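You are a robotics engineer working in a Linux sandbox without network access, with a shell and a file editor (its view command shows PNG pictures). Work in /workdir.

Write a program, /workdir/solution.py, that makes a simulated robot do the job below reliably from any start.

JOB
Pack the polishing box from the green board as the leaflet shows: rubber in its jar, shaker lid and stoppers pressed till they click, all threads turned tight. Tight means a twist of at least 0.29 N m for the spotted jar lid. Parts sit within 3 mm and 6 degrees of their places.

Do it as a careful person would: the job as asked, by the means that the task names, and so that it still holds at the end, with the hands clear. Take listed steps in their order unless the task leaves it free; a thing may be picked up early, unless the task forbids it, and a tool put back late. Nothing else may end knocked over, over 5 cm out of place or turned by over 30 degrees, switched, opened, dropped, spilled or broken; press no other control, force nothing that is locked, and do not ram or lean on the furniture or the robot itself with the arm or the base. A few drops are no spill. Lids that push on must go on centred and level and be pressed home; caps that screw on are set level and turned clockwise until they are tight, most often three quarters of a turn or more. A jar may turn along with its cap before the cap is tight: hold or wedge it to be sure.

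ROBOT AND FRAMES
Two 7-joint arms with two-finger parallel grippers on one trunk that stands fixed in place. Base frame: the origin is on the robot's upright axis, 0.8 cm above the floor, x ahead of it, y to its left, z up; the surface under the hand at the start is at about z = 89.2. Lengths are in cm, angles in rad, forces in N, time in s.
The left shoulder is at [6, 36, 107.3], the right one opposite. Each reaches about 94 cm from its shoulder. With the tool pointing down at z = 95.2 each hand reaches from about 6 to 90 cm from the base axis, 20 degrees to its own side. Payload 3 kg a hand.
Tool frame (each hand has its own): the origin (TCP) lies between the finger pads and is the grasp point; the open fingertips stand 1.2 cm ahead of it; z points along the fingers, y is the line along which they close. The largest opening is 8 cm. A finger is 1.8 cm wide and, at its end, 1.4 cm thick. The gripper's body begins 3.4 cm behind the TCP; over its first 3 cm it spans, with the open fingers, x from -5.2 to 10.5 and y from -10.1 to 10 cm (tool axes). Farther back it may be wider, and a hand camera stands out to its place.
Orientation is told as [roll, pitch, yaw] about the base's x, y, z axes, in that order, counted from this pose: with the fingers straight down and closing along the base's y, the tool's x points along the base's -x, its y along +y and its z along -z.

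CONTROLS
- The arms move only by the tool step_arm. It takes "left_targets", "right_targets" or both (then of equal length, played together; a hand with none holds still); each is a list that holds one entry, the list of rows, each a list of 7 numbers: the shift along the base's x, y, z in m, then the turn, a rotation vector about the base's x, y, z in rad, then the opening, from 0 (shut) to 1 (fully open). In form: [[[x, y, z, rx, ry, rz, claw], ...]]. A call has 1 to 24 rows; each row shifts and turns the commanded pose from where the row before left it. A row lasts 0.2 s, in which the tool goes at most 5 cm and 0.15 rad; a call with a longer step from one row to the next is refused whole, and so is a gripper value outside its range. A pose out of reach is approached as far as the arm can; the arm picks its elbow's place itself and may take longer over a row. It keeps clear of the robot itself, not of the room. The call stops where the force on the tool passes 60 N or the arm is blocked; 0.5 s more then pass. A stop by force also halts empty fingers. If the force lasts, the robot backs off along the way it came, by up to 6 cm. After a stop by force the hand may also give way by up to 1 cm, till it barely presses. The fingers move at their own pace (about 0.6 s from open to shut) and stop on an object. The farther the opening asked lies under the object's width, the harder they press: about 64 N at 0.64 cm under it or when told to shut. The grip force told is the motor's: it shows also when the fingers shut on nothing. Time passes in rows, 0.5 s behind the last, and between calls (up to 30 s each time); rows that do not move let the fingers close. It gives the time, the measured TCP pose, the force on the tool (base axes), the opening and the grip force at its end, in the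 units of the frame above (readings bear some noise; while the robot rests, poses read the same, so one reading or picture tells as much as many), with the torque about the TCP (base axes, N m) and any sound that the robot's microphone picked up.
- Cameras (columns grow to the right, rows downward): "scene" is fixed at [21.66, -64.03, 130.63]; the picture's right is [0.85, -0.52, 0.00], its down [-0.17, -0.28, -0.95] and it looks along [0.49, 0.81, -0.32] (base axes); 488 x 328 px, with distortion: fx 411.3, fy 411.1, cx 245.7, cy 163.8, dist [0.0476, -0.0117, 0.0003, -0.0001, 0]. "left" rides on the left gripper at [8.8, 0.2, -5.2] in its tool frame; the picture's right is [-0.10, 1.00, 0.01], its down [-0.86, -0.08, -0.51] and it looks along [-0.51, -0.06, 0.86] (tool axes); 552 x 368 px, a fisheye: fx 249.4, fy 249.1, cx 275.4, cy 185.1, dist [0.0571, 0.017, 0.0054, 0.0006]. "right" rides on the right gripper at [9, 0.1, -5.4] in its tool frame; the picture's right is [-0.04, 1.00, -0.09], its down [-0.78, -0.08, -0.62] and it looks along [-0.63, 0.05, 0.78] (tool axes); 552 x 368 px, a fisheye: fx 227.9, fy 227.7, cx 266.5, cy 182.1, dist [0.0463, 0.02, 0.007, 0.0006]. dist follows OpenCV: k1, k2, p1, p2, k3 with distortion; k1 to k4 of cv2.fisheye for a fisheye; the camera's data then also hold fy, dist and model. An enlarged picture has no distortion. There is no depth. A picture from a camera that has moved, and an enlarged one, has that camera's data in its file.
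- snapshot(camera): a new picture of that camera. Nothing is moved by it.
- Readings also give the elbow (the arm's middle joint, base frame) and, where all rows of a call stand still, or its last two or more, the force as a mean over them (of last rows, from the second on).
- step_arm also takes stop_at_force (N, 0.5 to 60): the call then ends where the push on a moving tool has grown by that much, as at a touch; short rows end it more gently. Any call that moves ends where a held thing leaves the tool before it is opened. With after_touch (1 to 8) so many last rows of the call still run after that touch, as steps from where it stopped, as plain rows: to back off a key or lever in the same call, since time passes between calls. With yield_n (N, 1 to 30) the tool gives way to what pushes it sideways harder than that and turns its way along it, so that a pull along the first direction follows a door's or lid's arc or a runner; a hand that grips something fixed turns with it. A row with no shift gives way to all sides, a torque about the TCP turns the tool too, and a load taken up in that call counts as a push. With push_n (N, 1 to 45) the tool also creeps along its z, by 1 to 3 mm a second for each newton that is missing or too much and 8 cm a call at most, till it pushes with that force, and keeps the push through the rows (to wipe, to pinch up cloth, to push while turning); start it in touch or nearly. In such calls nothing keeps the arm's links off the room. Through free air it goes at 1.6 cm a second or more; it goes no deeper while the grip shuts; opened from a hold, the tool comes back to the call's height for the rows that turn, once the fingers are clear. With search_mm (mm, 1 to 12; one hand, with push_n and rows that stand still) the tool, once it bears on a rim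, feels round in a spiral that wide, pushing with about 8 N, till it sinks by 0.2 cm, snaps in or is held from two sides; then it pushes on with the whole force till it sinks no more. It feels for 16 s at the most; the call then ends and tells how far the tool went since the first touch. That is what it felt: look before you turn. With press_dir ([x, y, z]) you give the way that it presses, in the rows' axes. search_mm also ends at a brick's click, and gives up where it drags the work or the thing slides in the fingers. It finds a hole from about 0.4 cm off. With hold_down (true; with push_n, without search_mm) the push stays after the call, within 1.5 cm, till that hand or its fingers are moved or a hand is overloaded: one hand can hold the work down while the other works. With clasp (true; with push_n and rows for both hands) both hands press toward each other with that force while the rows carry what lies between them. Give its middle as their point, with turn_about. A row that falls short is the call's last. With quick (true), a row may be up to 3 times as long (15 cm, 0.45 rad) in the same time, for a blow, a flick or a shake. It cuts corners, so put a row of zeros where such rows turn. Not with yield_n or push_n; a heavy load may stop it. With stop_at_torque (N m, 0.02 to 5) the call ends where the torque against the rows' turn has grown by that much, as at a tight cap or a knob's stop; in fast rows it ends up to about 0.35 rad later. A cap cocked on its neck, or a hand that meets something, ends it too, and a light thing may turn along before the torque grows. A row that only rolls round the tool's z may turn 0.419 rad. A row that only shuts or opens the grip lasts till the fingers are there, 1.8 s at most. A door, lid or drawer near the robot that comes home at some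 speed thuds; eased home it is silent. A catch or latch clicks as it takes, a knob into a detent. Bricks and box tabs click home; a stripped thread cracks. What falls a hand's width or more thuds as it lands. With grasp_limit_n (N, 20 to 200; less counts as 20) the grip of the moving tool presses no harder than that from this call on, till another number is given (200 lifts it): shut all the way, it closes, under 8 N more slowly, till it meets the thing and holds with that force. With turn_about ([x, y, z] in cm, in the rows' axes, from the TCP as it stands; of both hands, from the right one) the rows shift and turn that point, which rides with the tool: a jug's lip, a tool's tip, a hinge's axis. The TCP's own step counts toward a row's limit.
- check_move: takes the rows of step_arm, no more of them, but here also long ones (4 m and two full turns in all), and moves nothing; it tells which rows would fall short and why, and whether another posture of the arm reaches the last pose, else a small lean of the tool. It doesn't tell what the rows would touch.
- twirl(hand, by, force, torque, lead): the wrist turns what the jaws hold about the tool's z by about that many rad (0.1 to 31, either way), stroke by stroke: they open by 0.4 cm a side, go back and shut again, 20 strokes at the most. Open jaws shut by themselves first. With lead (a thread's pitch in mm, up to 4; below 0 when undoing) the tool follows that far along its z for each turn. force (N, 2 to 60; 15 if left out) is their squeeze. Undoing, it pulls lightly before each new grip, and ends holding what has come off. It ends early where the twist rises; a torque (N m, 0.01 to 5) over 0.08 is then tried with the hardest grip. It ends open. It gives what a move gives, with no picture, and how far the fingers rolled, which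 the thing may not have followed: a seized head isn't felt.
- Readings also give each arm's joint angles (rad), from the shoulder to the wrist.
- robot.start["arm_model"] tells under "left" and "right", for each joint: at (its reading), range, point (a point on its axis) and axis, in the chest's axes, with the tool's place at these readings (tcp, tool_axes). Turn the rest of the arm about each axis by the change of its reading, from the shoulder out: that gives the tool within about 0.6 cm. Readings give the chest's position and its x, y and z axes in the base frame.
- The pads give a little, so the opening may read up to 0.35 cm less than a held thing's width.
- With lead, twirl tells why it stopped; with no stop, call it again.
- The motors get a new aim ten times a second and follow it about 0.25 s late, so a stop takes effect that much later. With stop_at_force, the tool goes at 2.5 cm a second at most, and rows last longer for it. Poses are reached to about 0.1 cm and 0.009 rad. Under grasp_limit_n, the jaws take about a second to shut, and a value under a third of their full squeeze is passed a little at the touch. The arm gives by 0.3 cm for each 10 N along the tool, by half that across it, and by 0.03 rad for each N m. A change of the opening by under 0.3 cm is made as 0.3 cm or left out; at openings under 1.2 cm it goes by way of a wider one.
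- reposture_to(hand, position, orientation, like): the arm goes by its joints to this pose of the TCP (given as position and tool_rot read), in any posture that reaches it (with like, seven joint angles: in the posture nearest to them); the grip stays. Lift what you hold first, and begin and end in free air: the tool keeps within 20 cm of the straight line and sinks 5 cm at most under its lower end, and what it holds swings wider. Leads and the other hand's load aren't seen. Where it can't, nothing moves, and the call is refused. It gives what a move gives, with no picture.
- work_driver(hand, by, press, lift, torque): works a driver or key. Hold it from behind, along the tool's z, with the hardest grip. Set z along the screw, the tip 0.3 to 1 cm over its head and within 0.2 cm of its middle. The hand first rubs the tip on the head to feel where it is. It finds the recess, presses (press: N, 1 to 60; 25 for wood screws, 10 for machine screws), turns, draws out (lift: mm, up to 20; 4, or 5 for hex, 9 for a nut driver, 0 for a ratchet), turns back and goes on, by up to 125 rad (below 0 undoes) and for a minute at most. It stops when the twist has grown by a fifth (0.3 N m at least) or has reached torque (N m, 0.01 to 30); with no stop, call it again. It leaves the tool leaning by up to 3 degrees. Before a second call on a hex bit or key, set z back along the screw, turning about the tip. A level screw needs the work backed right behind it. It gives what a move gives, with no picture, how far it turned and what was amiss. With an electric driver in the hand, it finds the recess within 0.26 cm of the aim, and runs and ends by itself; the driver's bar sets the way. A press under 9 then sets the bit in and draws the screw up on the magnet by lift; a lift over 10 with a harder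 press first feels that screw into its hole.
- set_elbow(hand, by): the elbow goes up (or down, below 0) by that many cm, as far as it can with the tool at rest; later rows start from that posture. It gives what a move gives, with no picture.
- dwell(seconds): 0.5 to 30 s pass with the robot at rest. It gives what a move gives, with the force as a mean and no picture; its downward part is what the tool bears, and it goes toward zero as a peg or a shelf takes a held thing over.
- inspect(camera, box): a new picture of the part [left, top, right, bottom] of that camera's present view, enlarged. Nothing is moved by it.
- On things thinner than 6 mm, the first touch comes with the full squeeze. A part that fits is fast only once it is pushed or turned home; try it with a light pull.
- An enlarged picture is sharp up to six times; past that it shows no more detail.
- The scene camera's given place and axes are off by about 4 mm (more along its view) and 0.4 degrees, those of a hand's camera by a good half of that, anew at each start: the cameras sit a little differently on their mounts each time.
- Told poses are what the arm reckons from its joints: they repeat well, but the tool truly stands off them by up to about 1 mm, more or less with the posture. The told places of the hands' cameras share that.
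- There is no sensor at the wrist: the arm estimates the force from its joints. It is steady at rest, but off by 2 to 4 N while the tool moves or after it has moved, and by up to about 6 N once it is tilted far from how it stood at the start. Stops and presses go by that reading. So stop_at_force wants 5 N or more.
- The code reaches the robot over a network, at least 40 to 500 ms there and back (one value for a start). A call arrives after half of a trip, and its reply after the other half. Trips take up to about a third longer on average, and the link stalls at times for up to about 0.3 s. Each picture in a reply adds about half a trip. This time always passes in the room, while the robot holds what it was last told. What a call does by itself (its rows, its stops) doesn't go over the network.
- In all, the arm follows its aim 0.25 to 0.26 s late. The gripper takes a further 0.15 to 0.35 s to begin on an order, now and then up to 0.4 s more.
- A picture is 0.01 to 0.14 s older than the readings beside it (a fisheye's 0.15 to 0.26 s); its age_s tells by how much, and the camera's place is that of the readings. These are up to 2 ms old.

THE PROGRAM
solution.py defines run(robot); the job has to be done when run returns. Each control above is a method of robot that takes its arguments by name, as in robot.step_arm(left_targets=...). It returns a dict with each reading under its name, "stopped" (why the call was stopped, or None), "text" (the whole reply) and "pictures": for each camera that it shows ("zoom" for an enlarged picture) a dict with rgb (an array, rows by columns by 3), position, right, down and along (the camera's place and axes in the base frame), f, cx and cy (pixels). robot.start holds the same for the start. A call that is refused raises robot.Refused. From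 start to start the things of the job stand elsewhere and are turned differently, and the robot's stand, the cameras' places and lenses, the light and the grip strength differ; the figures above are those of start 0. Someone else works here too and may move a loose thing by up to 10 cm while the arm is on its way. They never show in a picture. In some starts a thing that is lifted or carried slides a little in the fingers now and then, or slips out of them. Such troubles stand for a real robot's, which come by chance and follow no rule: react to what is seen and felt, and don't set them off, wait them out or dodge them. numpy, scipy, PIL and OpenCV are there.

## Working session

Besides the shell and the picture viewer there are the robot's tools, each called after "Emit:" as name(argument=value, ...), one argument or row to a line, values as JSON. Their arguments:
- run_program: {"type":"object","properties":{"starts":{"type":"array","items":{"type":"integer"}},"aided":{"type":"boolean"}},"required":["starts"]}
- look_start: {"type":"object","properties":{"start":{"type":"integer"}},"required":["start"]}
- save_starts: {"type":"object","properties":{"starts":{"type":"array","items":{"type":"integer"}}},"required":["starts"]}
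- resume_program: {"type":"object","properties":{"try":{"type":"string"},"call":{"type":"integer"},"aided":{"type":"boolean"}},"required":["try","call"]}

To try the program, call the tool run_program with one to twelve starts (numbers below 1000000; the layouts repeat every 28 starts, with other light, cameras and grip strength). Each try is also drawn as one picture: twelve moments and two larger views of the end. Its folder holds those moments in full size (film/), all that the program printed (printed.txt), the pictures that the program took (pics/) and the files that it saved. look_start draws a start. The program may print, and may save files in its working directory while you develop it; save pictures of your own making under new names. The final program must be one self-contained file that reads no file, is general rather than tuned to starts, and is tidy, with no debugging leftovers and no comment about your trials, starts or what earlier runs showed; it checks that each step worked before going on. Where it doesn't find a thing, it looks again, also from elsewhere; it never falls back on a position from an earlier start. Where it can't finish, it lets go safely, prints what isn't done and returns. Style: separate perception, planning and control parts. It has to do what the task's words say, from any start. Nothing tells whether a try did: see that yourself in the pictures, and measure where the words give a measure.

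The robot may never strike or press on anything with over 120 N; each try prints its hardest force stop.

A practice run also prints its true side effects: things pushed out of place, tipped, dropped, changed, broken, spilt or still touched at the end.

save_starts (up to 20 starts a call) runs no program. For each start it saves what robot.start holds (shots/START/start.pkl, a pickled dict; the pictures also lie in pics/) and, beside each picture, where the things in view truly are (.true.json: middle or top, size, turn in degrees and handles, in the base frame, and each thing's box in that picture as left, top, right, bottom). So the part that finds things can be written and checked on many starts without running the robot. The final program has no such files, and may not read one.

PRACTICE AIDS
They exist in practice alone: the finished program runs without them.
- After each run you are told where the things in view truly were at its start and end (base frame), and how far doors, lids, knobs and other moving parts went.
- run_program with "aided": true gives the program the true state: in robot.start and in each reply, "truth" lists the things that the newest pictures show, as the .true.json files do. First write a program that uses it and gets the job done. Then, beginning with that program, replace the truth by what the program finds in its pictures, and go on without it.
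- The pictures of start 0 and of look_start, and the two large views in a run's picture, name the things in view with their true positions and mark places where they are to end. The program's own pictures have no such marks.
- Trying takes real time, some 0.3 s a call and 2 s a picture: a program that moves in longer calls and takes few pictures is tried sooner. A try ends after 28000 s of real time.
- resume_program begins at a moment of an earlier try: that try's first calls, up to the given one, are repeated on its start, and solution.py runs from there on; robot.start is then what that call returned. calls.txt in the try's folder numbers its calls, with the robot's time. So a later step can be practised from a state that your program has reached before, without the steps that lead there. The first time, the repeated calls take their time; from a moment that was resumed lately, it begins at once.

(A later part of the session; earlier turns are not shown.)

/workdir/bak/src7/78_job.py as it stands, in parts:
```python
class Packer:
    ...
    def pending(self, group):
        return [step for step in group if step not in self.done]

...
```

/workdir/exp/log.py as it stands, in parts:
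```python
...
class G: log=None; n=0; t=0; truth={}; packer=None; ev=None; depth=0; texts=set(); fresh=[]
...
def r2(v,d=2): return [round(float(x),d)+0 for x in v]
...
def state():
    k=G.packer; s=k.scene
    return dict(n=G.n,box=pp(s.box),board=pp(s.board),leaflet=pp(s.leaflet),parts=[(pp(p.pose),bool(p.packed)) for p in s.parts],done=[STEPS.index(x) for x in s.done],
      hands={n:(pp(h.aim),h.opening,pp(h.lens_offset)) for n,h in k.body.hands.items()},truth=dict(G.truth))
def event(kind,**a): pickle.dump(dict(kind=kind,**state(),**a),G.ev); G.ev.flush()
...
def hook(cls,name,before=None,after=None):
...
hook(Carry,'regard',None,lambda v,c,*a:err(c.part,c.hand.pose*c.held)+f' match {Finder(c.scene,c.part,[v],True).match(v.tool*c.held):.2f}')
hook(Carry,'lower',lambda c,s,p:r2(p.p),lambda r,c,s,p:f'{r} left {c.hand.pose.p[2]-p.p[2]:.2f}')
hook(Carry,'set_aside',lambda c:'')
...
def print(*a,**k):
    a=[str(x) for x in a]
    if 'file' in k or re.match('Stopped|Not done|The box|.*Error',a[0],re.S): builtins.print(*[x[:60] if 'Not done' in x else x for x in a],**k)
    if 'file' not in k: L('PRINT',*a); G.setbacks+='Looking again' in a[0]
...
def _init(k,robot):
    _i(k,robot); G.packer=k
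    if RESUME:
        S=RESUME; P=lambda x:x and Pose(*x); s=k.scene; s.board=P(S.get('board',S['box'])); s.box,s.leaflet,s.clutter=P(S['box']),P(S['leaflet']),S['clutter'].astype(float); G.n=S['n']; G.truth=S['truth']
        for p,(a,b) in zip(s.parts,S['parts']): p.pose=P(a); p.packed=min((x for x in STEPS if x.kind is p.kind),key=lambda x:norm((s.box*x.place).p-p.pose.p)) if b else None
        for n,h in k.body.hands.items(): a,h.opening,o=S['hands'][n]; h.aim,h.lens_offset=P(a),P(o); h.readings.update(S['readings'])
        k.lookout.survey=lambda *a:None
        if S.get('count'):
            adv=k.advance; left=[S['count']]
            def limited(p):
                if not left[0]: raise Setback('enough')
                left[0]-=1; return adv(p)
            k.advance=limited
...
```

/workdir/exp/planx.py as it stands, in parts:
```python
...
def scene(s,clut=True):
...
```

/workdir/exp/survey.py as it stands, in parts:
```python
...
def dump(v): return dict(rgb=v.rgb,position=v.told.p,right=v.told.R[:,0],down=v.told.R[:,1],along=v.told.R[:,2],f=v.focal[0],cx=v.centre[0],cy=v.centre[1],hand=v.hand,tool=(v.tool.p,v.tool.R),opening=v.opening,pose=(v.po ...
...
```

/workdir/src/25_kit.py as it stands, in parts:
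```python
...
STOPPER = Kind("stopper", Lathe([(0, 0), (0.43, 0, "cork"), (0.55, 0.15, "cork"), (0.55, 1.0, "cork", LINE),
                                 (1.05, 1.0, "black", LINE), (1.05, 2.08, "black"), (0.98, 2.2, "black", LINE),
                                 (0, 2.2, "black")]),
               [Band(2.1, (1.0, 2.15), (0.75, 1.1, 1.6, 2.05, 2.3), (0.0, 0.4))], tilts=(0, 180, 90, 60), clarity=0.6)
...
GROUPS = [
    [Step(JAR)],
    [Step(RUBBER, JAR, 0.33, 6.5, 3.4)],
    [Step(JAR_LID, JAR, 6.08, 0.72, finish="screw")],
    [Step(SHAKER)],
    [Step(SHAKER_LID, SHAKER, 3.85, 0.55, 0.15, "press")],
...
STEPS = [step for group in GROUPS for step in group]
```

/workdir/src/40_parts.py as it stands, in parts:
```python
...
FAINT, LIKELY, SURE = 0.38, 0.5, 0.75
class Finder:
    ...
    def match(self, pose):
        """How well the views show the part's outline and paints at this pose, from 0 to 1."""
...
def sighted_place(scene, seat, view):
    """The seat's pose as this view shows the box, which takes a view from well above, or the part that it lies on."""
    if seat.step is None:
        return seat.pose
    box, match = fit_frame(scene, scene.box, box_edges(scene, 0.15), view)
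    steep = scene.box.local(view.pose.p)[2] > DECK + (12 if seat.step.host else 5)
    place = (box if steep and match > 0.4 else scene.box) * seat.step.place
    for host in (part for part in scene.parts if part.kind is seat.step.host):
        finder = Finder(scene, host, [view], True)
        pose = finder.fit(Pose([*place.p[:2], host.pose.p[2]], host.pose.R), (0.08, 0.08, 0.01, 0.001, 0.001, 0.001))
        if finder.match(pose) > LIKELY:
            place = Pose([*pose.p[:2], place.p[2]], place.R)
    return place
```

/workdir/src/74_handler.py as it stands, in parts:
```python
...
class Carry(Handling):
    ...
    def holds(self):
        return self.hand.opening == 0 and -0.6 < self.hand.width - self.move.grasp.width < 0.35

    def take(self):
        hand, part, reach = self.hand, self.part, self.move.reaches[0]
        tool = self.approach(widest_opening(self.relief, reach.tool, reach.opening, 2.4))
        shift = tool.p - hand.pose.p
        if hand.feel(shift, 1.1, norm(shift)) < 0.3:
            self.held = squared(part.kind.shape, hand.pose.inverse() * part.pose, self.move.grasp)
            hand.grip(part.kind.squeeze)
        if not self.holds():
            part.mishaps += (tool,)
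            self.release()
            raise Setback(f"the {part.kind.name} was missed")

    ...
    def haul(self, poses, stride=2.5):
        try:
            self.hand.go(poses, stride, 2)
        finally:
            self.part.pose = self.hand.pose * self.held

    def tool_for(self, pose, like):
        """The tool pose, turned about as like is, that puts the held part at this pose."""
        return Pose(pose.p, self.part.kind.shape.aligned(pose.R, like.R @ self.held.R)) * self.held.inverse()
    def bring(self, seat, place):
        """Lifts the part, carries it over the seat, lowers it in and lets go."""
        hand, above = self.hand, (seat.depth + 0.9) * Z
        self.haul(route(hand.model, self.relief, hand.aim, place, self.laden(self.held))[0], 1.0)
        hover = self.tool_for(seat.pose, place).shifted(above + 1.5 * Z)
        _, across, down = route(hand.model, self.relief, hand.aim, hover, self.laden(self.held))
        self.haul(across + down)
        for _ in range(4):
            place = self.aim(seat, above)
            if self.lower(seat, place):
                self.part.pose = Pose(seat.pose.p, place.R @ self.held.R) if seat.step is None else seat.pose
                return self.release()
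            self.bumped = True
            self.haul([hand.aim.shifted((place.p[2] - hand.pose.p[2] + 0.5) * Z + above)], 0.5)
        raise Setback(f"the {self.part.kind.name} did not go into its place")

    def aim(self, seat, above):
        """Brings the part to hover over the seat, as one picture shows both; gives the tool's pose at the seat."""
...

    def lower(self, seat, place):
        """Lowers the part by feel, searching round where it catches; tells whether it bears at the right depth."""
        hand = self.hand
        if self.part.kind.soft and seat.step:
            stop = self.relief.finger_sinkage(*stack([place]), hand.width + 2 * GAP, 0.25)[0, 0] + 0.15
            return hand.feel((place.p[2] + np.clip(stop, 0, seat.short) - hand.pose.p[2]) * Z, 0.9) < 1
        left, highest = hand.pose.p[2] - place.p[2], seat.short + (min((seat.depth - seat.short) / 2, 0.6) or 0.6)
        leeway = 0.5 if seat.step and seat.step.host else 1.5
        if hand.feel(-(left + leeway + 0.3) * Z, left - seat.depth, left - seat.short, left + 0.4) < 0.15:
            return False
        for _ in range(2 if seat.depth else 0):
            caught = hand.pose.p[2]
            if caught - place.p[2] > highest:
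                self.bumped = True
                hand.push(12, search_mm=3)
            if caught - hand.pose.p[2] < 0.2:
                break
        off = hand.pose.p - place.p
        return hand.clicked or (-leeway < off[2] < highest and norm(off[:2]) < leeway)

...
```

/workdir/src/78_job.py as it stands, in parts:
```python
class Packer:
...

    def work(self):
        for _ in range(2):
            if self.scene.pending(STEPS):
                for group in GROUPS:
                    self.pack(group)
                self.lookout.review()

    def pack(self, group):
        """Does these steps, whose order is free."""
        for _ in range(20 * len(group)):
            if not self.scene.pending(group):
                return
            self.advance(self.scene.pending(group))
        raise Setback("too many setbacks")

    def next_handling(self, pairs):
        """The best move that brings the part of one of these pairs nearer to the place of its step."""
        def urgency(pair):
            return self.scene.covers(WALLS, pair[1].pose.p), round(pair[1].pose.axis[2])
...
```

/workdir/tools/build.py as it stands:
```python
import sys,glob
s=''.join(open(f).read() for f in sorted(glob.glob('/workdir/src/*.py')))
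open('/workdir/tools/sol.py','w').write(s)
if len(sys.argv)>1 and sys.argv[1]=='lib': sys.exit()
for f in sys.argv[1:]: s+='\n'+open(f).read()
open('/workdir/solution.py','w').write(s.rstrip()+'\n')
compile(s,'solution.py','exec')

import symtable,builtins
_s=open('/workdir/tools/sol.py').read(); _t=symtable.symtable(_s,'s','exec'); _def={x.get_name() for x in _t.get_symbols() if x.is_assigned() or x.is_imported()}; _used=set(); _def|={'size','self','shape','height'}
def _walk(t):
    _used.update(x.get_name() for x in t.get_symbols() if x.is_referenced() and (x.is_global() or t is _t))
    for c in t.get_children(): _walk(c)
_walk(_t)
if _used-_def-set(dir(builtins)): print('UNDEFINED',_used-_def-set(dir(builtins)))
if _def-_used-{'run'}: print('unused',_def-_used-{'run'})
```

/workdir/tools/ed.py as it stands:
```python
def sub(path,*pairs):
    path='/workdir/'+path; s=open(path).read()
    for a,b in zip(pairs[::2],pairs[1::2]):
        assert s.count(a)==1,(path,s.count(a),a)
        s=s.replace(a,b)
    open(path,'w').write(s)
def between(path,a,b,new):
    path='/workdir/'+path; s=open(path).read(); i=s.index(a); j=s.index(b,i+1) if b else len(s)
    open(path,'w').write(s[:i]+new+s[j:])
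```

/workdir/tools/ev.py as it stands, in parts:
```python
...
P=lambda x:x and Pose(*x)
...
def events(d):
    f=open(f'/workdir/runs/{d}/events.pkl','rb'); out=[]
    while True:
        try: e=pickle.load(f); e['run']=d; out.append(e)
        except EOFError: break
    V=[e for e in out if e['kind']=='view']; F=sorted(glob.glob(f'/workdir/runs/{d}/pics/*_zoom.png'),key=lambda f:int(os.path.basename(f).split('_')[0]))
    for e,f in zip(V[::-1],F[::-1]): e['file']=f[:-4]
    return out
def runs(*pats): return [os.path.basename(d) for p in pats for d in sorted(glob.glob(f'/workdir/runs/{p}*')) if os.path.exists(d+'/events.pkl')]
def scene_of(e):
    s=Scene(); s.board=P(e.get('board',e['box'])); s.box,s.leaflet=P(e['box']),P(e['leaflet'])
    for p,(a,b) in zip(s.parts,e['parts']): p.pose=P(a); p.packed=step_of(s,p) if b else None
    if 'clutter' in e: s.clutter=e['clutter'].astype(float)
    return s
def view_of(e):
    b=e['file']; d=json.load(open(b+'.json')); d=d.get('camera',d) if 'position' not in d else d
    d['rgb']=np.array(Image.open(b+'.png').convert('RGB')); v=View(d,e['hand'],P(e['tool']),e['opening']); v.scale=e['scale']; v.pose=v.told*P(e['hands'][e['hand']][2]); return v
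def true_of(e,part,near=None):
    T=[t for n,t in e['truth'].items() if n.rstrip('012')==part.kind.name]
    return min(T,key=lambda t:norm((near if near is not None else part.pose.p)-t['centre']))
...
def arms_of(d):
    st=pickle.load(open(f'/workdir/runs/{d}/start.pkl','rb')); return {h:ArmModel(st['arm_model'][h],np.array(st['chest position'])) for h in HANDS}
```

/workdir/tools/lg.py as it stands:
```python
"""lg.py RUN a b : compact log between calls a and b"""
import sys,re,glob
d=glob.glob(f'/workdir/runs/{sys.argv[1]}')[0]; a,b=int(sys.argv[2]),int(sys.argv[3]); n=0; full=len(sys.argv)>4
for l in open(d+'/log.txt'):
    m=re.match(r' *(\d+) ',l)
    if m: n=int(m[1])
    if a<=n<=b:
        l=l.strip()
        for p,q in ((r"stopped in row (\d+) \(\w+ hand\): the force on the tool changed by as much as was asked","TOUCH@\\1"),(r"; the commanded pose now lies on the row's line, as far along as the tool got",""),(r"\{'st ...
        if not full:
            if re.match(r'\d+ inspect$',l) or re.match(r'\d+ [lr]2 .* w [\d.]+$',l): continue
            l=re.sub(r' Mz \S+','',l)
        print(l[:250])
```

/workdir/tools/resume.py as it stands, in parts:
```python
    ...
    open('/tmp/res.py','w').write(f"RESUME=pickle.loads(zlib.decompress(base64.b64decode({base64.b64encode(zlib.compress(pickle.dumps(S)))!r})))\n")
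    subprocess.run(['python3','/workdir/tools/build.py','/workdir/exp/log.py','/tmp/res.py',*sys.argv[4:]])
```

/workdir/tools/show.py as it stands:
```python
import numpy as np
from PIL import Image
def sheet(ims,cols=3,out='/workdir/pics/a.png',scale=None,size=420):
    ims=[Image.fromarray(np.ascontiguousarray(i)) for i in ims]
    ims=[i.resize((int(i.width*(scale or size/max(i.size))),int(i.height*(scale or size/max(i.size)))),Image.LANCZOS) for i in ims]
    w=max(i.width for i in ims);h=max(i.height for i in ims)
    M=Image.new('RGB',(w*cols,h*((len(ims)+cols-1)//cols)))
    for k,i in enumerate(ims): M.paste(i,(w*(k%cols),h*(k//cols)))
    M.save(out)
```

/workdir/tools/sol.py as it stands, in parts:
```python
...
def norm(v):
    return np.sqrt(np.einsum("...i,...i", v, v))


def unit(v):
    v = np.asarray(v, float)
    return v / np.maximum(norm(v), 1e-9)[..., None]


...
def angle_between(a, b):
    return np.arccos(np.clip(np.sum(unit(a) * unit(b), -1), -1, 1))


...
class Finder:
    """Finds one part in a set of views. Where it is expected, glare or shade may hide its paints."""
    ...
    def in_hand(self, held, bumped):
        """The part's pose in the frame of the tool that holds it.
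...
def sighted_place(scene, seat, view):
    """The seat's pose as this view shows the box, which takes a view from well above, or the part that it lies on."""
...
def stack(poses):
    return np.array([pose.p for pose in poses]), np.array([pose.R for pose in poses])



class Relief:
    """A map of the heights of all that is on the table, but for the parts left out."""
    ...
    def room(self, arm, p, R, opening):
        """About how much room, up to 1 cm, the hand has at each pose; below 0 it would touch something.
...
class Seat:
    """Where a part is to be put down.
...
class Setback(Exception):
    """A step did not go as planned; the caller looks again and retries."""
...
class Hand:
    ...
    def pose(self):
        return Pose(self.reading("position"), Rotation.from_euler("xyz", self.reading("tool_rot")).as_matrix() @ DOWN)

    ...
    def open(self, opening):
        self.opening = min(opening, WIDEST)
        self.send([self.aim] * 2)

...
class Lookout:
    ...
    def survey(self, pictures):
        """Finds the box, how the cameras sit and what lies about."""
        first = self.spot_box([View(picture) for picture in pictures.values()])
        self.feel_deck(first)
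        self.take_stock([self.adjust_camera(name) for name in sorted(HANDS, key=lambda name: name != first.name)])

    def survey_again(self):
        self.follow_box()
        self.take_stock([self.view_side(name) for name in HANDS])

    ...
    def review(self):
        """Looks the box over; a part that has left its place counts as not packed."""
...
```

```bash
cd /workdir; diff -rq src bak/src11; ./py tools/lg.py 037_start113 582 650 | cut -c1-190
```

```text
Files src/25_kit.py and bak/src11/25_kit.py differ
Files src/28_scene.py and bak/src11/28_scene.py differ
Files src/30_view.py and bak/src11/30_view.py differ
Files src/35_box.py and bak/src11/35_box.py differ
Files src/40_parts.py and bak/src11/40_parts.py differ
Files src/58_plan.py and bak/src11/58_plan.py differ
Files src/70_hand.py and bak/src11/70_hand.py differ
Files src/72_lookout.py and bak/src11/72_lookout.py differ
Files src/78_job.py and bak/src11/78_job.py differ
< locate stopper: [53.99,-24.19,91.33] tilt 90 err [-0.01,0.01,0.03] tt 92
> advance =========== [stopper of the spirit bottle,stopper of the oil bottle] call 582 t 1233 cpu 114
> run stopper: [53.99,-24.19,91.33] tilt 90 err [-0.01,0.01,0.03] tt 92 right leans [30,-60] w 2.1 at [-0.7,0,1.37] cost 3.2 to [67.79,-2.36,101.58] SEAT
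584 r18 [53.89,-22.72,106.39] [-0.01,0.52,1.54] F [0,-2,0] w 5.11
586 r8 [53.91,-22.69,94.79] [-0.01,0.52,1.54] F [2,-2,1] w 5.11
589 r14 [54.03,-22.88,92.07] [0,0.52,1.54] F [1,-2,2] w 5.11 sf
590 r3 [54.03,-22.88,92.07] [0,0.52,1.54] F [1,-2,2] w 1.93 {grasp_limit_n: 45}
< take stopper: [53.98,-24.2,91.3] tilt 90 err [-0.02,0,0] tt 92
591 r4 [53.99,-22.89,93.52] [0,0.52,1.54] F [1,-2,-1] w 1.93   stopper1@[54,-24.2,92.8] y178 t92
592 r19 [68.04,-2.83,106.06] [0.01,-1.05,2.19] F [-2,-2,2] w 1.93   stopper1@[67.6,-2.2,104.7] y-146 t2 SW-42 ez122 q[-0.3,0.9,0.9,1.2,0.4,1.5,-1.8]
593 set_elbow [68,-2.76,106.11] SW-9 ez124 q[0.1,0.8,0.2,1.1,0.8,1.7,-2]
< regard stopper: [67.55,-2.14,104.79] tilt 0 err [-0.05,0.16,-0.01] tt 2 match 1.05
< sighted_place [0.07,-0.16,0]
595 r5 [68.38,-3.23,104.57] [0,-1.04,2.19] F [-2,-2,2] w 1.93   stopper1@[67.9,-2.6,103.2] y-146 t2
< regard stopper: [67.83,-2.5,103.26] tilt 0 err [0.03,0,0.06] tt 2 match 0.98
< sighted_place [-0.17,-0.41,0]
598 r2 [68.11,-3.41,104.66] [-0.01,-1.05,2.2] F [-1,-1,1] w 1.93   stopper1@[67.7,-2.8,103.3] y-146 t2
< regard stopper: [67.66,-2.78,103.34] tilt 0 err [-0.04,0.02,0.04] tt 2 match 1.04
< sighted_place [-0.19,-0.44,0]
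> lower [68.05,-3.42,102.9]
601 r19 [68.07,-3.48,103.69] [0,-1.04,2.19] F [-2,0,3] w 1.93 sf TOUCH@9 stopper1@[67.6,-2.9,102.4] y-146 t2
602 r4 [67.85,-3.6,103.71] [-0.01,-1.04,2.21] F [-2,0,11] w 1.93 {push_n: 12,search_mm: 3} went: [-0.21,-0.11,0] spirit bottle@[67.6,-2.5,96.4] y20 t3 stopper1@[67.4,-3,102.4] y-145 t3
< lower False left 0.81
603 r5 [67.85,-3.64,104.66] [-0.01,-1.04,2.2] F [-2,0,0] w 1.93   spirit bottle@[67.7,-2.3,96.3] y19 t0 stopper1@[67.4,-3,103.3] y-146 t3
< regard stopper: [67.41,-3.02,103.37] tilt 0 err [0.01,-0.02,0.07] tt 3 match 0.97
< sighted_place [0.01,-0.11,0]
605 r3 [68.24,-3.04,104.58] [0.01,-1.05,2.18] F [-2,-1,2] w 1.93   stopper1@[67.8,-2.4,103.3] y-146 t3
< regard stopper: [67.8,-2.51,103.28] tilt 0 err [0,-0.01,-0.02] tt 3 match 0.92
< sighted_place [0.04,-0.19,0]
609 r2 [68.37,-3.25,104.58] [0,-1.05,2.2] F [-2,0,2] w 1.93   stopper1@[67.9,-2.6,103.2] y-146 t3
610 r2 [68.25,-3.13,104.57] [0.01,-1.05,2.18] F [-2,-1,2] w 1.93   stopper1@[67.8,-2.5,103.3] y-146 t3
> lower [68.28,-3.18,102.87]
612 r19 [68.29,-3.23,103.68] [0,-1.04,2.2] F [-3,-1,4] w 1.93 sf TOUCH@9 stopper1@[67.8,-2.6,102.3] y-146 t3
613 r4 [68.23,-2.93,103.67] [-0.01,-1.04,2.18] F [-3,-3,9] w 1.93 {push_n: 12,search_mm: 3} went: [-0.04,0.29,-0.01] spirit bottle@[67.8,-2.2,96.4] y20 t1 stopper1@[67.8,-2.3,102.3] y-147 t1
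< lower False left 0.80
614 r5 [68.2,-2.87,104.64] [0,-1.04,2.19] F [-2,-1,1] w 1.93   spirit bottle@[67.7,-2.3,96.3] y20 t0 stopper1@[67.8,-2.2,103.3] y-146 t10
< regard stopper: [67.65,-2.12,103.4] tilt 11 err [-0.15,0.08,0.1] tt 10 match 1.05
< sighted_place [0.06,-0.1,0]
616 r3 [68.5,-3.41,104.36] [0,-1.23,2.19] F [-1,-1,2] w 1.93  the right wrist leant on something,up to 6 N stopper1@[67.9,-2.6,103.2] y-146 t1
< regard stopper: [67.82,-2.49,103.32] tilt 0 err [-0.08,0.11,0.12] tt 1 match 1.03
< sighted_place [-0.14,-0.44,0]
618 r2 [68.39,-3.69,104.27] [0,-1.23,2.19] F [-1,1,2] w 1.93   stopper1@[67.8,-2.9,103.1] y-146 t1
< regard stopper: [67.62,-2.78,103.34] tilt 0 err [-0.08,0.12,0.14] tt 1 match 1.04
< sighted_place [0.01,-0.08,0]
621 r2 [68.44,-3.41,104.29] [0,-1.23,2.19] F [-3,-2,2] w 1.93   stopper1@[67.8,-2.6,103.1] y-146 t1
< regard stopper: [67.76,-2.48,103.35] tilt 0 err [-0.04,0.12,0.15] tt 1 match 1.04
< sighted_place [-0.11,-0.4,0]
626 r2 [68.45,-3.61,104.31] [0,-1.23,2.19] F [-3,0,1] w 1.93   stopper1@[67.9,-2.8,103.1] y-146 t1
627 r2 [68.32,-3.69,104.32] [0.01,-1.23,2.18] F [-2,1,2] w 1.93   stopper1@[67.7,-2.9,103.2] y-146 t1
> lower [68.36,-3.68,102.63]
628 r19 [68.32,-3.7,103.51] [0.01,-1.23,2.18] F [-3,-1,4] w 1.93 sf TOUCH@8 stopper1@[67.7,-2.9,102.4] y-146 t1
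629 r4 [68.15,-3.76,103.46] [0.01,-1.23,2.2] F [-1,0,10] w 1.91 {push_n: 12,search_mm: 3} went: [-0.18,-0.03,-0.05] spirit bottle@[67.6,-2.4,96.4] y18 t0 stopper1@[67.5,-2.9,102.4] y-144 t1
< lower False left 0.83
630 r5 [68.09,-3.8,104.42] [0.01,-1.23,2.19] F [-1,-2,1] w 1.91   stopper1@[67.5,-2.9,103.3] y-145 t1
< regard stopper: [67.4,-2.89,103.4] tilt 0 err [-0.1,0.01,0.1] tt 1 match 1.05
< sighted_place [-0.07,-0.16,0]
632 r2 [68.38,-3.39,104.35] [0,-1.23,2.2] F [-2,-1,2] w 1.91   stopper1@[67.8,-2.5,103.3] y-145 t1
< regard stopper: [67.7,-2.5,103.24] tilt 0 err [-0.1,0,0.04] tt 1 match 1.01
< sighted_place [-0.09,-0.11,0]
> lower [68.38,-3.39,102.6]
636 r19 [68.41,-3.4,103.42] [0,-1.23,2.2] F [-3,0,2] w 1.91 sf TOUCH@8 stopper1@[67.8,-2.5,102.3] y-144 t1
637 r4 [68.38,-3.37,102.46] [-0.04,-1.25,2.24] F [-2,1,4] w 1.89 {push_n: 12,search_mm: 3} went: [-0.04,0.02,-0.97]|the right wrist leant on something,up to 4 N|heard: snap|it sank and bears
< lower True left -0.14
639 r3 [68.38,-3.41,104.47] [-0.04,-1.25,2.24] F [-4,-1,0] w 3.8
640 r5 [68.35,-3.38,113.47] [-0.04,-1.24,2.24] F [-2,-1,1] w 3.8
< run stopper: [67.79,-2.36,101.58] tilt 0 err [0.09,0.04,0.18] tt 0
642 r16 [55.25,-3.87,118.75] [-0.22,-0.12,1.06] F [1,-2,0] w 0
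< follow_box [63.55,-1,90.28] true [63.5,-1,92.7] board [63.74,-0.94,90.28] true [63.7,-0.9,90.9]
< shows_down True [0.91,0.11]
< confirm stopper: [67.76,-2.35,101.58] tilt 0 err [0.06,0.05,0.18] tt 0
> advance =========== [stopper of the spirit bottle,stopper of the oil bottle] call 645 t 1383 cpu 121
> press stopper: [67.76,-2.35,101.58] tilt 0 err [0.06,0.05,0.18] tt 0
647 r10 [67.74,-2.31,105.5] [0,0,1.32] F [0,-2,0] w 0
648 r13 [67.77,-2.31,103.7] [0,0,1.32] F [0,-2,2] w 0 sf TOUCH@13
649 r4 [67.81,-2.28,103.7] [-0.01,0,1.32] F [-3,-5,25] w 0 {push_n: 25}
650 r5 [67.76,-2.33,105.27] [0,0,1.32] F [-1,-2,-2] w 0
< press None stopper: [67.76,-2.35,101.58] tilt 0 err [0.06,0.05,0.18] tt 0
> advance =========== [stopper of the oil bottle] call 650 t 1396 cpu 121
> run stopper: [57.32,-35.74,90.17] tilt 180 err [0.02,-0.04,0.07] tt 180 right leans [45,-23,-23,68] w 2.1 at [-0.25,0,-0.6] cost 6.5 to [60.79,-26.96,91.62] rest
```

```bash
cd /workdir && cat > exp/sight2.py <<'E'
from ev import *
from multiprocessing import Pool
def one(d):
    E=events(d); out=[]; arms=arms_of(d); cl=None
    for e in E:
        if e['kind']=='advance': cl=e['clutter']
        if e['kind']=='view' and 'regard' in e['stack'] and 'set_aside' not in e['stack'] and e['step'] is not None:
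            st=STEPS[e['step']]; s=scene_of(e); s.clutter=cl.astype(float); tool=P(e['tool']); part=s.parts[e['part']]
            lean=np.degrees(angle_between(tool.axis,-Z))
            if st.kind is not STOPPER and lean<30: continue
            rel=Relief(s,part); room=rel.room(arms[e['hand']],*stack([tool]),e['opening'])[0]
            r=dict(d=d,n=e['n'],lean=lean,room=room,kind=st.kind.name)
            if st.kind is STOPPER:
                v=view_of(e); seat=Seat(s.box*st.place,st.depth,st.short,st); p=sighted_place(s,seat,v)
                host=[x for x in s.parts if x.kind is st.host][0]; t=np.array(true_of(e,host)['centre'])
                u=unit((seat.pose.p-v.pose.p)*[1,1,0]); B=np.array([u,np.cross(Z,u)])
                held=Finder(s,part,[v],True).in_hand(P(e['held']),False); q=(tool*held).p; eh=q-true_of(e,part,q)['centre']
                r.update(elev=np.degrees(np.arcsin(unit(v.pose.p-seat.pose.p)[2])),nom=B@(seat.pose.p-t),sig=B@(p.p-t),eh=B@eh)
            out.append(r)
    return out
if __name__=='__main__':
    with Pool(2) as p: R=sum(p.map(one,runs('037','038','04')),[])
    pickle.dump(R,open('/tmp/sight.pkl','wb'))
    print([(r['d'],r['n'],r['kind'],round(r['room'],2)) for r in R if r['room']<.13])
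    S=[r for r in R if 'elev' in r and norm(r['eh'])<1]
    for a,b in ((-90,-5),(-5,5),(5,15),(15,30),(30,50),(50,90)):
        T=[r for r in S if a<=r['elev']<b]
        if T:
            f=lambda k:np.array([k(r) for r in T]); g=lambda x:(x.mean(0),x.std(0),norm(x).max().round(2))
            print(a,b,len(T),'nominal',*g(f(lambda r:r['nom']-r['eh'])),'sighted',*g(f(lambda r:r['sig']-r['eh'])),'hand',*g(f(lambda r:r['eh'])))
E
time ./py exp/sight2.py | sed 's/np.float[0-9]*//g'
```

```text
[('037_start113', 617, 'stopper', (-1.64)), ('037_start113', 620, 'stopper', (-1.61)), ('037_start113', 625, 'stopper', (-1.61)), ('037_start113', 631, 'stopper', (-1.39)), ('037_start113', 635, 'stopper', (-1.62))]
-90 -5 49 nominal [-0.08  0.02] [0.12 0.08] 0.3 sighted [-0.07  0.01] [0.12 0.05] 0.29 hand [0.06 0.  ] [0.1  0.04] 0.24
-5 5 17 nominal [-0.05  0.01] [0.11 0.08] 0.24 sighted [-0.06 -0.  ] [0.1  0.05] 0.21 hand [ 0.03 -0.  ] [0.07 0.05] 0.19
5 15 7 nominal [-0.03 -0.02] [0.09 0.09] 0.19 sighted [-0.04 -0.02] [0.08 0.04] 0.17 hand [0.02 0.01] [0.04 0.03] 0.1
15 30 2 nominal [-0.01  0.14] [0.03 0.01] 0.15 sighted [0.   0.06] [0.05 0.02] 0.09 hand [ 0.01 -0.02] [0.03 0.01] 0.05
30 50 187 nominal [ 0.   -0.01] [0.12 0.09] 0.44 sighted [-0.01 -0.  ] [0.1  0.07] 0.61 hand [-0.    0.01] [0.07 0.05] 0.23
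50 90 73 nominal [-0.    0.01] [0.1  0.09] 0.26 sighted [-0.02 -0.  ] [0.06 0.08] 0.26 hand [-0.01  0.01] [0.06 0.05] 0.17
real	1m5.901s
user	1m56.359s
sys	0m3.054s
```

```bash
cd /workdir && cat > /tmp/e2.py <<'E'
from ed import *
sub('src/74_handler.py','''        for _ in range(4):
            place = self.aim(seat, above)
            if self.lower(seat, place):''','''        for search_mm in (3, 5, 6, 4):
            place = self.aim(seat, above)
            if self.lower(seat, place, search_mm):''',
'def lower(self, seat, place):','def lower(self, seat, place, search_mm):','search_mm=3','search_mm=search_mm',
'''        if not self.holds():
            raise Setback(f"the {self.part.kind.name} slipped out")
        view =''','''        self.check_hold()
        view =''',
'''    def take(self):''','''    def check_hold(self):
        if not self.holds():
            raise Setback(f"the {self.part.kind.name} slipped out")

    def take(self):''',
'''            self.part.pose = self.hand.pose * self.held

    def tool_for''','''            self.part.pose = self.hand.pose * self.held
            self.check_hold()

    def tool_for''')
sub('src/40_parts.py','if finder.match(pose) > LIKELY:','if finder.match(pose) > LIKELY and norm((pose.p - place.p)[:2]) < 0.28:')
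between('src/78_job.py','    def work','    def pack','''    def work(self):
        """Packs all that is left and looks it over; where it gets stuck, it starts over from a new survey."""
        stuck = False
        for _ in range(3):
            if stuck:
                self.lookout.survey_again()
            try:
                for group in GROUPS:
                    self.pack(group)
                self.lookout.review()
                stuck = False
            except Setback as setback:
                print(f"Stuck: {setback}.")
                stuck = True
            if not self.scene.pending(STEPS):
                return

''')
sub('exp/log.py',"hook(Carry,'lower',lambda c,s,p:r2(p.p),lambda r,c,s,p:","hook(Carry,'lower',lambda c,s,p,*_:r2(p.p),lambda r,c,s,p,*_:",
"truth=dict(G.truth))","truth=dict(G.truth),gains={n:h.gains for n,h in k.body.hands.items()})",
"h.readings.update(S['readings'])","h.readings.update(S['readings']); h.gains=S.get('gains',{}).get(n,h.gains)",
"'Stopped|Not done","'Stuck|Stopped|Not done")
sub('tools/ev.py',"[2]); return v","[2]); v.gains=e.get('gains',{}).get(e['hand'],v.gains); return v")
E
./py /tmp/e2.py && ./py tools/build.py exp/log.py && awk 'length>120' src/*.py; cp -r src bak/src12
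```

```text
(no output)
```

Emit:
run_program(
  starts=[163,156,146,144,164,165,166,167],
  aided=true,
)

```text
start 163: the program ran to its end; ended at 1340 s after 595 calls; force stops 0; side effects: none; picture: runs/045_start163/film.png
truly, at the start (base frame, cm): stone polish bottle middle [67.1, -20.2, 96.9], turned -47.0 degrees; stone spirit bottle middle [68.5, -25.0, 96.9], turned -85.0 degrees; stone oil bottle middle [59.0, -13.9, 96.9], turned 52.0 degrees; small rubber jar middle [73.2, 17.6, 95.4], turned 143.0 degrees; small polishing rubber middle [84.7, 26.2, 93.5], turned -98.0 degrees; pumice shaker middle [67.0, 21.9, 94.2], turned -119.0 degrees; short polish brush middle [59.6, 28.0, 98.3], turned -5.0 degrees; shellac stick middle [54.1, -13.6, 92.6], turned 146.0 degrees; small cork block middle [47.7, -29.6, 92.1], turned 131.0 degrees; cork stopper middle [46.5, -8.1, 93.1], turned 79.0 degrees; cork stopper middle [42.7, -23.7, 93.1], turned 9.0 degrees; cork stopper middle [63.8, -30.5, 91.9], turned 99.0 degrees; spotted jar lid middle [77.5, 28.8, 92.2], turned -170.0 degrees; shaker lid middle [65.2, 38.5, 91.3], turned -42.0 degrees; fitted polishing box middle [61.9, 1.2, 94.5], turned -104.0 degrees; baize work board middle [62.1, 1.1, 92.7], turned -104.0 degrees
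truly, at the end (base frame, cm): stone polish bottle middle [67.8, 7.8, 98.1], turned -31.0 degrees; stone spirit bottle middle [66.0, 0.6, 98.1], turned -19.0 degrees; stone oil bottle middle [64.4, -5.8, 98.1], turned 58.0 degrees; small rubber jar middle [59.6, 9.2, 97.6], turned 88.0 degrees; small polishing rubber middle [59.4, 9.1, 97.3], turned 87.0 degrees; pumice shaker middle [57.6, 2.6, 96.8], turned 157.0 degrees; short polish brush middle [63.8, -9.7, 99.4], turned -116.0 degrees; shellac stick middle [59.5, -8.8, 96.6], turned 166.0 degrees; small cork block middle [55.6, -4.7, 96.6], turned 76.0 degrees; cork stopper middle [67.8, 7.8, 103.1], turned -45.0 degrees; cork stopper middle [66.0, 0.6, 103.1], turned 35.0 degrees; cork stopper middle [64.4, -5.8, 103.1], turned 28.0 degrees; spotted jar lid middle [59.6, 9.2, 100.6], turned -37.0 degrees; shaker lid middle [57.6, 2.6, 98.8], turned -116.0 degrees
The box is packed.

start 156: the program ran to its end; ended at 1204 s after 640 calls; force stops 0; side effects: none; picture: runs/045_start156/film.png
truly, at the start (base frame, cm): stone polish bottle middle [58.2, -37.0, 97.0], turned -39.0 degrees; stone spirit bottle middle [52.5, -45.5, 97.0], turned -152.0 degrees; stone oil bottle middle [49.9, -41.4, 97.0], turned 37.0 degrees; small rubber jar middle [76.6, -9.1, 95.5], turned 63.0 degrees; small polishing rubber middle [71.1, 13.1, 93.6], turned 19.0 degrees; pumice shaker middle [68.2, 2.4, 94.3], turned -122.0 degrees; short polish brush middle [66.7, 7.2, 98.4], turned 30.0 degrees; shellac stick middle [50.2, -32.9, 92.7], turned 95.0 degrees; small cork block middle [40.5, -39.4, 94.3], turned 147.0 degrees; cork stopper middle [38.8, -30.0, 92.0], turned 91.0 degrees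; cork stopper middle [44.5, -32.0, 93.6], turned 82.0 degrees; cork stopper middle [41.6, -21.5, 92.0], turned -68.0 degrees; spotted jar lid middle [90.5, -1.2, 91.6], turned 101.0 degrees; shaker lid middle [76.1, 3.4, 92.6], turned -128.0 degrees; fitted polishing box middle [61.8, -19.4, 94.6], turned -119.0 degrees; baize work board middle [61.9, -19.5, 92.8], turned -119.0 degrees
truly, at the end (base frame, cm): stone polish bottle middle [69.4, -14.8, 98.2], turned -18.0 degrees; stone spirit bottle middle [65.9, -21.1, 98.2], turned -122.0 degrees; stone oil bottle middle [62.5, -27.0, 98.2], turned 57.0 degrees; small rubber jar middle [61.9, -11.3, 97.7], turned 20.0 degrees; small polishing rubber middle [61.7, -11.4, 97.4], turned 171.0 degrees; pumice shaker middle [58.2, -17.0, 96.9], turned -152.0 degrees; short polish brush middle [61.0, -30.7, 99.5], turned 1.0 degrees; shellac stick middle [57.1, -28.5, 96.7], turned 151.0 degrees; small cork block middle [54.4, -23.5, 96.7], turned -120.0 degrees; cork stopper middle [65.9, -21.1, 103.2], turned 162.0 degrees; cork stopper middle [69.4, -14.8, 103.2], turned 92.0 degrees; cork stopper middle [62.5, -27.0, 103.2], turned -157.0 degrees; spotted jar lid middle [61.9, -11.3, 100.7], turned 47.0 degrees; shaker lid middle [58.2, -17.0, 98.9], turned -68.0 degrees
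The box is packed.

start 146: the program ran to its end; ended at 1025 s after 577 calls; force stops 0; side effects: none; picture: runs/045_start146/film.png
truly, at the start (base frame, cm): stone polish bottle middle [81.8, -8.7, 96.5], turned 169.0 degrees; stone spirit bottle middle [75.7, -16.7, 96.5], turned -85.0 degrees; stone oil bottle middle [75.1, -10.2, 96.5], turned -111.0 degrees; small rubber jar middle [88.5, 23.1, 95.0], turned -93.0 degrees; small polishing rubber middle [76.2, 25.3, 94.3], turned -169.0 degrees; pumice shaker middle [70.5, 30.8, 93.8], turned -128.0 degrees; short polish brush middle [71.6, 36.0, 97.9], turned 3.0 degrees; shellac stick middle [66.7, -7.4, 92.2], turned 143.0 degrees; small cork block middle [70.6, -18.9, 93.8], turned 150.0 degrees; cork stopper middle [56.0, -13.7, 91.5], turned 111.0 degrees; cork stopper middle [59.2, 4.1, 91.5], turned -172.0 degrees; cork stopper middle [60.4, -18.9, 91.5], turned -121.0 degrees; spotted jar lid middle [83.1, 34.3, 92.3], turned -145.0 degrees; shaker lid middle [83.7, 46.9, 90.9], turned -127.0 degrees; fitted polishing box middle [75.1, 9.3, 94.1], turned -102.0 degrees; baize work board middle [75.3, 9.2, 92.3], turned -102.0 degrees
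truly, at the end (base frame, cm): stone polish bottle middle [80.9, 15.9, 97.7], turned 108.0 degrees; stone spirit bottle middle [79.5, 8.9, 97.7], turned -167.0 degrees; stone oil bottle middle [78.2, 2.3, 97.7], turned 17.0 degrees; small rubber jar middle [72.9, 17.0, 97.2], turned -67.0 degrees; small polishing rubber middle [72.7, 16.7, 96.9], turned 125.0 degrees; pumice shaker middle [71.1, 10.4, 96.4], turned -160.0 degrees; short polish brush middle [77.7, -1.7, 99.0], turned -107.0 degrees; shellac stick middle [73.5, -0.8, 96.2], turned -11.0 degrees; small cork block middle [69.4, 3.1, 96.2], turned -101.0 degrees; cork stopper middle [79.5, 8.9, 102.7], turned -111.0 degrees; cork stopper middle [80.9, 15.9, 102.7], turned 175.0 degrees; cork stopper middle [78.2, 2.3, 102.7], turned -52.0 degrees; spotted jar lid middle [72.9, 17.0, 100.2], turned 172.0 degrees; shaker lid middle [71.1, 10.4, 98.4], turned 82.0 degrees
The box is packed.

start 144: the program ran to its end; ended at 1605 s after 728 calls; force stops 0; side effects: none; picture: runs/045_start144/film.png
truly, at the start (base frame, cm): stone polish bottle middle [81.9, -32.6, 95.6], turned 116.0 degrees; stone spirit bottle middle [97.5, -39.5, 91.4], turned 61.0 degrees; stone oil bottle middle [76.1, -29.0, 95.6], turned -77.0 degrees; small rubber jar middle [65.4, 24.7, 92.9], turned 169.0 degrees; small polishing rubber middle [78.6, 26.9, 91.3], turned 176.0 degrees; pumice shaker middle [62.2, 5.0, 92.9], turned -126.0 degrees; short polish brush middle [56.0, 15.8, 96.9], turned 59.0 degrees; shellac stick middle [70.9, -27.0, 91.3], turned 100.0 degrees; small cork block middle [76.7, -40.1, 92.5], turned -90.0 degrees; cork stopper middle [58.1, -27.3, 90.6], turned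 24.0 degrees; cork stopper middle [66.5, -44.9, 90.6], turned -69.0 degrees; cork stopper middle [60.8, -32.1, 90.6], turned -24.0 degrees; spotted jar lid middle [67.4, 13.9, 91.4], turned 148.0 degrees; shaker lid middle [77.2, 16.1, 91.2], turned -60.0 degrees; checked polishing rubber middle [70.9, 30.3, 91.7]; fitted polishing box middle [71.5, -9.6, 93.2], turned -79.0 degrees
truly, at the end (base frame, cm): stone polish bottle middle [74.4, -1.2, 96.8], turned 107.0 degrees; stone spirit bottle middle [75.8, -8.3, 96.8], turned 118.0 degrees; stone oil bottle middle [77.0, -14.8, 96.8], turned 24.0 degrees; small rubber jar middle [66.4, -3.3, 96.3], turned 36.0 degrees; small polishing rubber middle [66.4, -3.2, 96.0], turned 29.0 degrees; pumice shaker middle [67.3, -10.1, 95.5], turned 125.0 degrees; short polish brush middle [78.2, -18.7, 98.1], turned -10.0 degrees; shellac stick middle [73.8, -19.6, 95.3], turned 101.0 degrees; small cork block middle [68.6, -17.5, 95.3], turned -79.0 degrees; cork stopper middle [75.8, -8.3, 101.8], turned 89.0 degrees; cork stopper middle [74.4, -1.2, 101.8], turned 177.0 degrees; cork stopper middle [77.0, -14.8, 101.8], turned 140.0 degrees; spotted jar lid middle [66.4, -3.3, 99.3], turned 105.0 degrees; shaker lid middle [67.3, -10.1, 97.5], turned -109.0 degrees; lid middle [75.5, 51.7, 103.6], turned -65.0 degrees; polish dish middle [64.7, 40.6, 91.2], turned -68.0 degrees
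The box is packed.

start 164: the program ran to its end; ended at 1050 s after 544 calls; force stops 0; side effects: none; picture: runs/045_start164/film.png
truly, at the start (base frame, cm): stone polish bottle middle [73.5, -19.9, 95.7], turned -145.0 degrees; stone spirit bottle middle [74.5, -24.5, 95.7], turned 34.0 degrees; stone oil bottle middle [66.3, -15.5, 95.7], turned -144.0 degrees; small rubber jar middle [77.1, 18.5, 94.2], turned 139.0 degrees; small polishing rubber middle [81.5, 30.5, 92.3], turned -164.0 degrees; pumice shaker middle [66.3, 21.1, 93.0], turned -101.0 degrees; short polish brush middle [61.4, 27.8, 97.1], turned -115.0 degrees; shellac stick middle [60.8, -14.6, 91.4], turned 151.0 degrees; small cork block middle [62.5, -26.4, 93.0], turned -38.0 degrees; cork stopper middle [59.6, -21.9, 91.9], turned -81.0 degrees; cork stopper middle [48.2, -16.0, 90.7], turned -73.0 degrees; cork stopper middle [47.0, -26.0, 90.7], turned 136.0 degrees; spotted jar lid middle [70.1, 35.5, 90.3], turned -94.0 degrees; shaker lid middle [67.8, 27.2, 91.3], turned 138.0 degrees; fitted polishing box middle [65.9, 1.2, 93.3], turned -100.0 degrees; baize work board middle [66.1, 1.2, 91.5], turned -100.0 degrees
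truly, at the end (base frame, cm): stone polish bottle middle [71.5, 8.2, 96.9], turned 125.0 degrees; stone spirit bottle middle [70.4, 1.0, 96.9], turned 155.0 degrees; stone oil bottle middle [69.3, -5.6, 96.9], turned -104.0 degrees; small rubber jar middle [63.3, 8.9, 96.4], turned 62.0 degrees; small polishing rubber middle [63.3, 9.0, 96.1], turned 93.0 degrees; pumice shaker middle [61.8, 2.2, 95.6], turned -170.0 degrees; short polish brush middle [69.0, -9.6, 98.2], turned -64.0 degrees; shellac stick middle [64.7, -9.0, 95.4], turned -10.0 degrees; small cork block middle [60.5, -5.1, 95.4], turned 80.0 degrees; cork stopper middle [70.4, 1.0, 101.9], turned -71.0 degrees; cork stopper middle [69.3, -5.6, 101.9], turned 118.0 degrees; cork stopper middle [71.5, 8.2, 101.9], turned -154.0 degrees; spotted jar lid middle [63.3, 8.9, 99.4], turned -91.0 degrees; shaker lid middle [61.8, 2.2, 97.6], turned 79.0 degrees
The box is packed.

start 165: the program ran to its end; ended at 1110 s after 490 calls; force stops 0; side effects: none; picture: runs/045_start165/film.png
truly, at the start (base frame, cm): stone polish bottle middle [61.5, -25.9, 95.2], turned -17.0 degrees; stone spirit bottle middle [56.1, -4.8, 95.2], turned 175.0 degrees; stone oil bottle middle [49.8, -16.1, 94.0], turned -77.0 degrees; small rubber jar middle [83.4, 14.3, 93.7], turned 107.0 degrees; small polishing rubber middle [78.4, 34.4, 91.8], turned 102.0 degrees; pumice shaker middle [69.4, 19.4, 92.5], turned -93.0 degrees; short polish brush middle [68.9, 26.1, 96.5], turned 79.0 degrees; shellac stick middle [62.7, -17.3, 91.0], turned 6.0 degrees; small cork block middle [53.6, -26.2, 92.0], turned -76.0 degrees; cork stopper middle [70.8, -31.0, 90.2], turned -21.0 degrees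; cork stopper middle [71.4, -15.8, 91.4], turned 107.0 degrees; cork stopper middle [76.5, -27.7, 90.2], turned -110.0 degrees; spotted jar lid middle [78.6, 24.5, 91.0], turned -88.0 degrees; shaker lid middle [90.4, 22.1, 90.9], turned -94.0 degrees; fitted polishing box middle [70.6, 1.2, 92.8], turned -108.0 degrees; baize work board middle [70.8, 1.1, 91.0], turned -108.0 degrees
truly, at the end (base frame, cm): stone polish bottle middle [77.2, 7.1, 96.4], turned 129.0 degrees; stone spirit bottle middle [75.0, 0.3, 96.4], turned -59.0 degrees; stone oil bottle middle [72.9, -6.1, 96.4], turned -75.0 degrees; small rubber jar middle [69.2, 9.2, 95.9], turned -73.0 degrees; small polishing rubber middle [69.3, 9.2, 95.6], turned 26.0 degrees; pumice shaker middle [66.8, 2.7, 95.1], turned -140.0 degrees; short polish brush middle [72.1, -10.1, 97.7], turned -69.0 degrees; shellac stick middle [68.0, -8.8, 94.9], turned 72.0 degrees; small cork block middle [64.3, -4.5, 94.9], turned -108.0 degrees; cork stopper middle [77.2, 7.1, 101.4], turned 102.0 degrees; cork stopper middle [75.0, 0.3, 101.4], turned 79.0 degrees; cork stopper middle [72.9, -6.1, 101.4], turned 32.0 degrees; spotted jar lid middle [69.2, 9.2, 99.0], turned -118.0 degrees; shaker lid middle [66.8, 2.7, 97.1], turned 118.0 degrees
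The box is packed.

start 166: the program ran to its end; ended at 998 s after 528 calls; force stops 0; side effects: none; picture: runs/045_start166/film.png
truly, at the start (base frame, cm): stone polish bottle middle [45.5, -10.9, 95.4], turned 102.0 degrees; stone spirit bottle middle [68.6, -9.7, 95.4], turned 171.0 degrees; stone oil bottle middle [57.9, -14.4, 95.4], turned 27.0 degrees; small rubber jar middle [75.1, 30.4, 93.9], turned 11.0 degrees; small polishing rubber middle [86.0, 38.0, 92.0], turned -30.0 degrees; pumice shaker middle [65.8, 46.7, 91.5], turned -152.0 degrees; short polish brush middle [60.7, 40.2, 96.8], turned -104.0 degrees; shellac stick middle [56.8, -5.3, 91.1], turned 51.0 degrees; small cork block middle [70.8, -15.0, 92.7], turned -27.0 degrees; cork stopper middle [47.6, 7.8, 90.4], turned 136.0 degrees; cork stopper middle [49.3, 2.1, 91.6], turned 94.0 degrees; cork stopper middle [42.5, -3.2, 90.4], turned 1.0 degrees; spotted jar lid middle [64.2, 31.6, 91.2], turned 142.0 degrees; shaker lid middle [80.1, 35.4, 91.0], turned -94.0 degrees; fitted polishing box middle [63.8, 13.4, 93.0], turned -103.0 degrees; baize work board middle [64.0, 13.4, 91.2], turned -103.0 degrees
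truly, at the end (base frame, cm): stone polish bottle middle [69.9, 20.1, 96.6], turned 139.0 degrees; stone spirit bottle middle [68.3, 13.0, 96.6], turned 72.0 degrees; stone oil bottle middle [66.8, 6.4, 96.6], turned 43.0 degrees; small rubber jar middle [61.6, 21.4, 96.1], turned -32.0 degrees; small polishing rubber middle [61.7, 21.3, 95.8], turned -172.0 degrees; pumice shaker middle [59.9, 14.6, 95.3], turned 161.0 degrees; short polish brush middle [66.3, 2.5, 97.9], turned -173.0 degrees; shellac stick middle [62.1, 3.4, 95.1], turned 78.0 degrees; small cork block middle [58.0, 7.4, 95.1], turned 77.0 degrees; cork stopper middle [68.3, 13.0, 101.6], turned 14.0 degrees; cork stopper middle [69.9, 20.1, 101.6], turned 52.0 degrees; cork stopper middle [66.8, 6.4, 101.6], turned 30.0 degrees; spotted jar lid middle [61.6, 21.4, 99.1], turned -119.0 degrees; shaker lid middle [59.9, 14.6, 97.3], turned -137.0 degrees
The box is packed.

start 167: the program ran to its end; ended at 1349 s after 678 calls; force stops 0; side effects: pb stopper0 on the floor; picture: runs/045_start167/film.png
truly, at the start (base frame, cm): stone polish bottle middle [78.8, -3.7, 96.0], turned -73.0 degrees; stone spirit bottle middle [76.6, -12.3, 96.0], turned 111.0 degrees; stone oil bottle middle [71.6, -0.5, 96.0], turned -72.0 degrees; small rubber jar middle [76.8, 49.5, 93.3], turned 138.0 degrees; small polishing rubber middle [68.7, 34.2, 93.8], turned -4.0 degrees; pumice shaker middle [84.3, 33.5, 93.3], turned -46.0 degrees; short polish brush middle [64.7, 40.3, 97.3], turned 170.0 degrees; shellac stick middle [64.9, -4.5, 91.7], turned 142.0 degrees; small cork block middle [68.4, -13.3, 93.3], turned 24.0 degrees; cork stopper middle [54.6, -9.6, 92.2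], turned -137.0 degrees; cork stopper middle [59.6, -15.8, 90.9], turned 179.0 degrees; cork stopper middle [63.9, -10.7, 92.2], turned -125.0 degrees; spotted jar lid middle [92.8, 40.8, 90.6], turned 6.0 degrees; shaker lid middle [78.7, 41.7, 91.6], turned 46.0 degrees; fitted polishing box middle [71.2, 14.9, 93.6], turned -101.0 degrees; baize work board middle [71.4, 14.8, 91.8], turned -101.0 degrees
truly, at the end (base frame, cm): stone polish bottle middle [77.0, 22.0, 97.2], turned -144.0 degrees; stone spirit bottle middle [75.6, 14.7, 97.2], turned 155.0 degrees; stone oil bottle middle [74.3, 8.2, 97.2], turned -73.0 degrees; small rubber jar middle [68.7, 23.0, 96.7], turned 108.0 degrees; small polishing rubber middle [68.8, 23.3, 96.4], turned 36.0 degrees; pumice shaker middle [67.1, 16.1, 95.9], turned 34.0 degrees; short polish brush middle [64.7, 40.3, 97.3], turned 170.0 degrees; shellac stick middle [69.5, 5.0, 95.7], turned -13.0 degrees; small cork block middle [65.5, 8.9, 95.7], turned 79.0 degrees; cork stopper middle [24.4, -38.0, 1.0], turned 90.0 degrees; cork stopper middle [59.6, -15.8, 90.9], turned 179.0 degrees; cork stopper middle [77.0, 22.0, 102.2], turned -105.0 degrees; spotted jar lid middle [68.7, 23.0, 99.7], turned -165.0 degrees; shaker lid middle [67.1, 16.1, 97.9], turned -4.0 degrees
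Stuck: the stopper was not found.
Stopped: the stopper was not found.
Not done: stopper of the spirit bottle, stopper of the oil b
```

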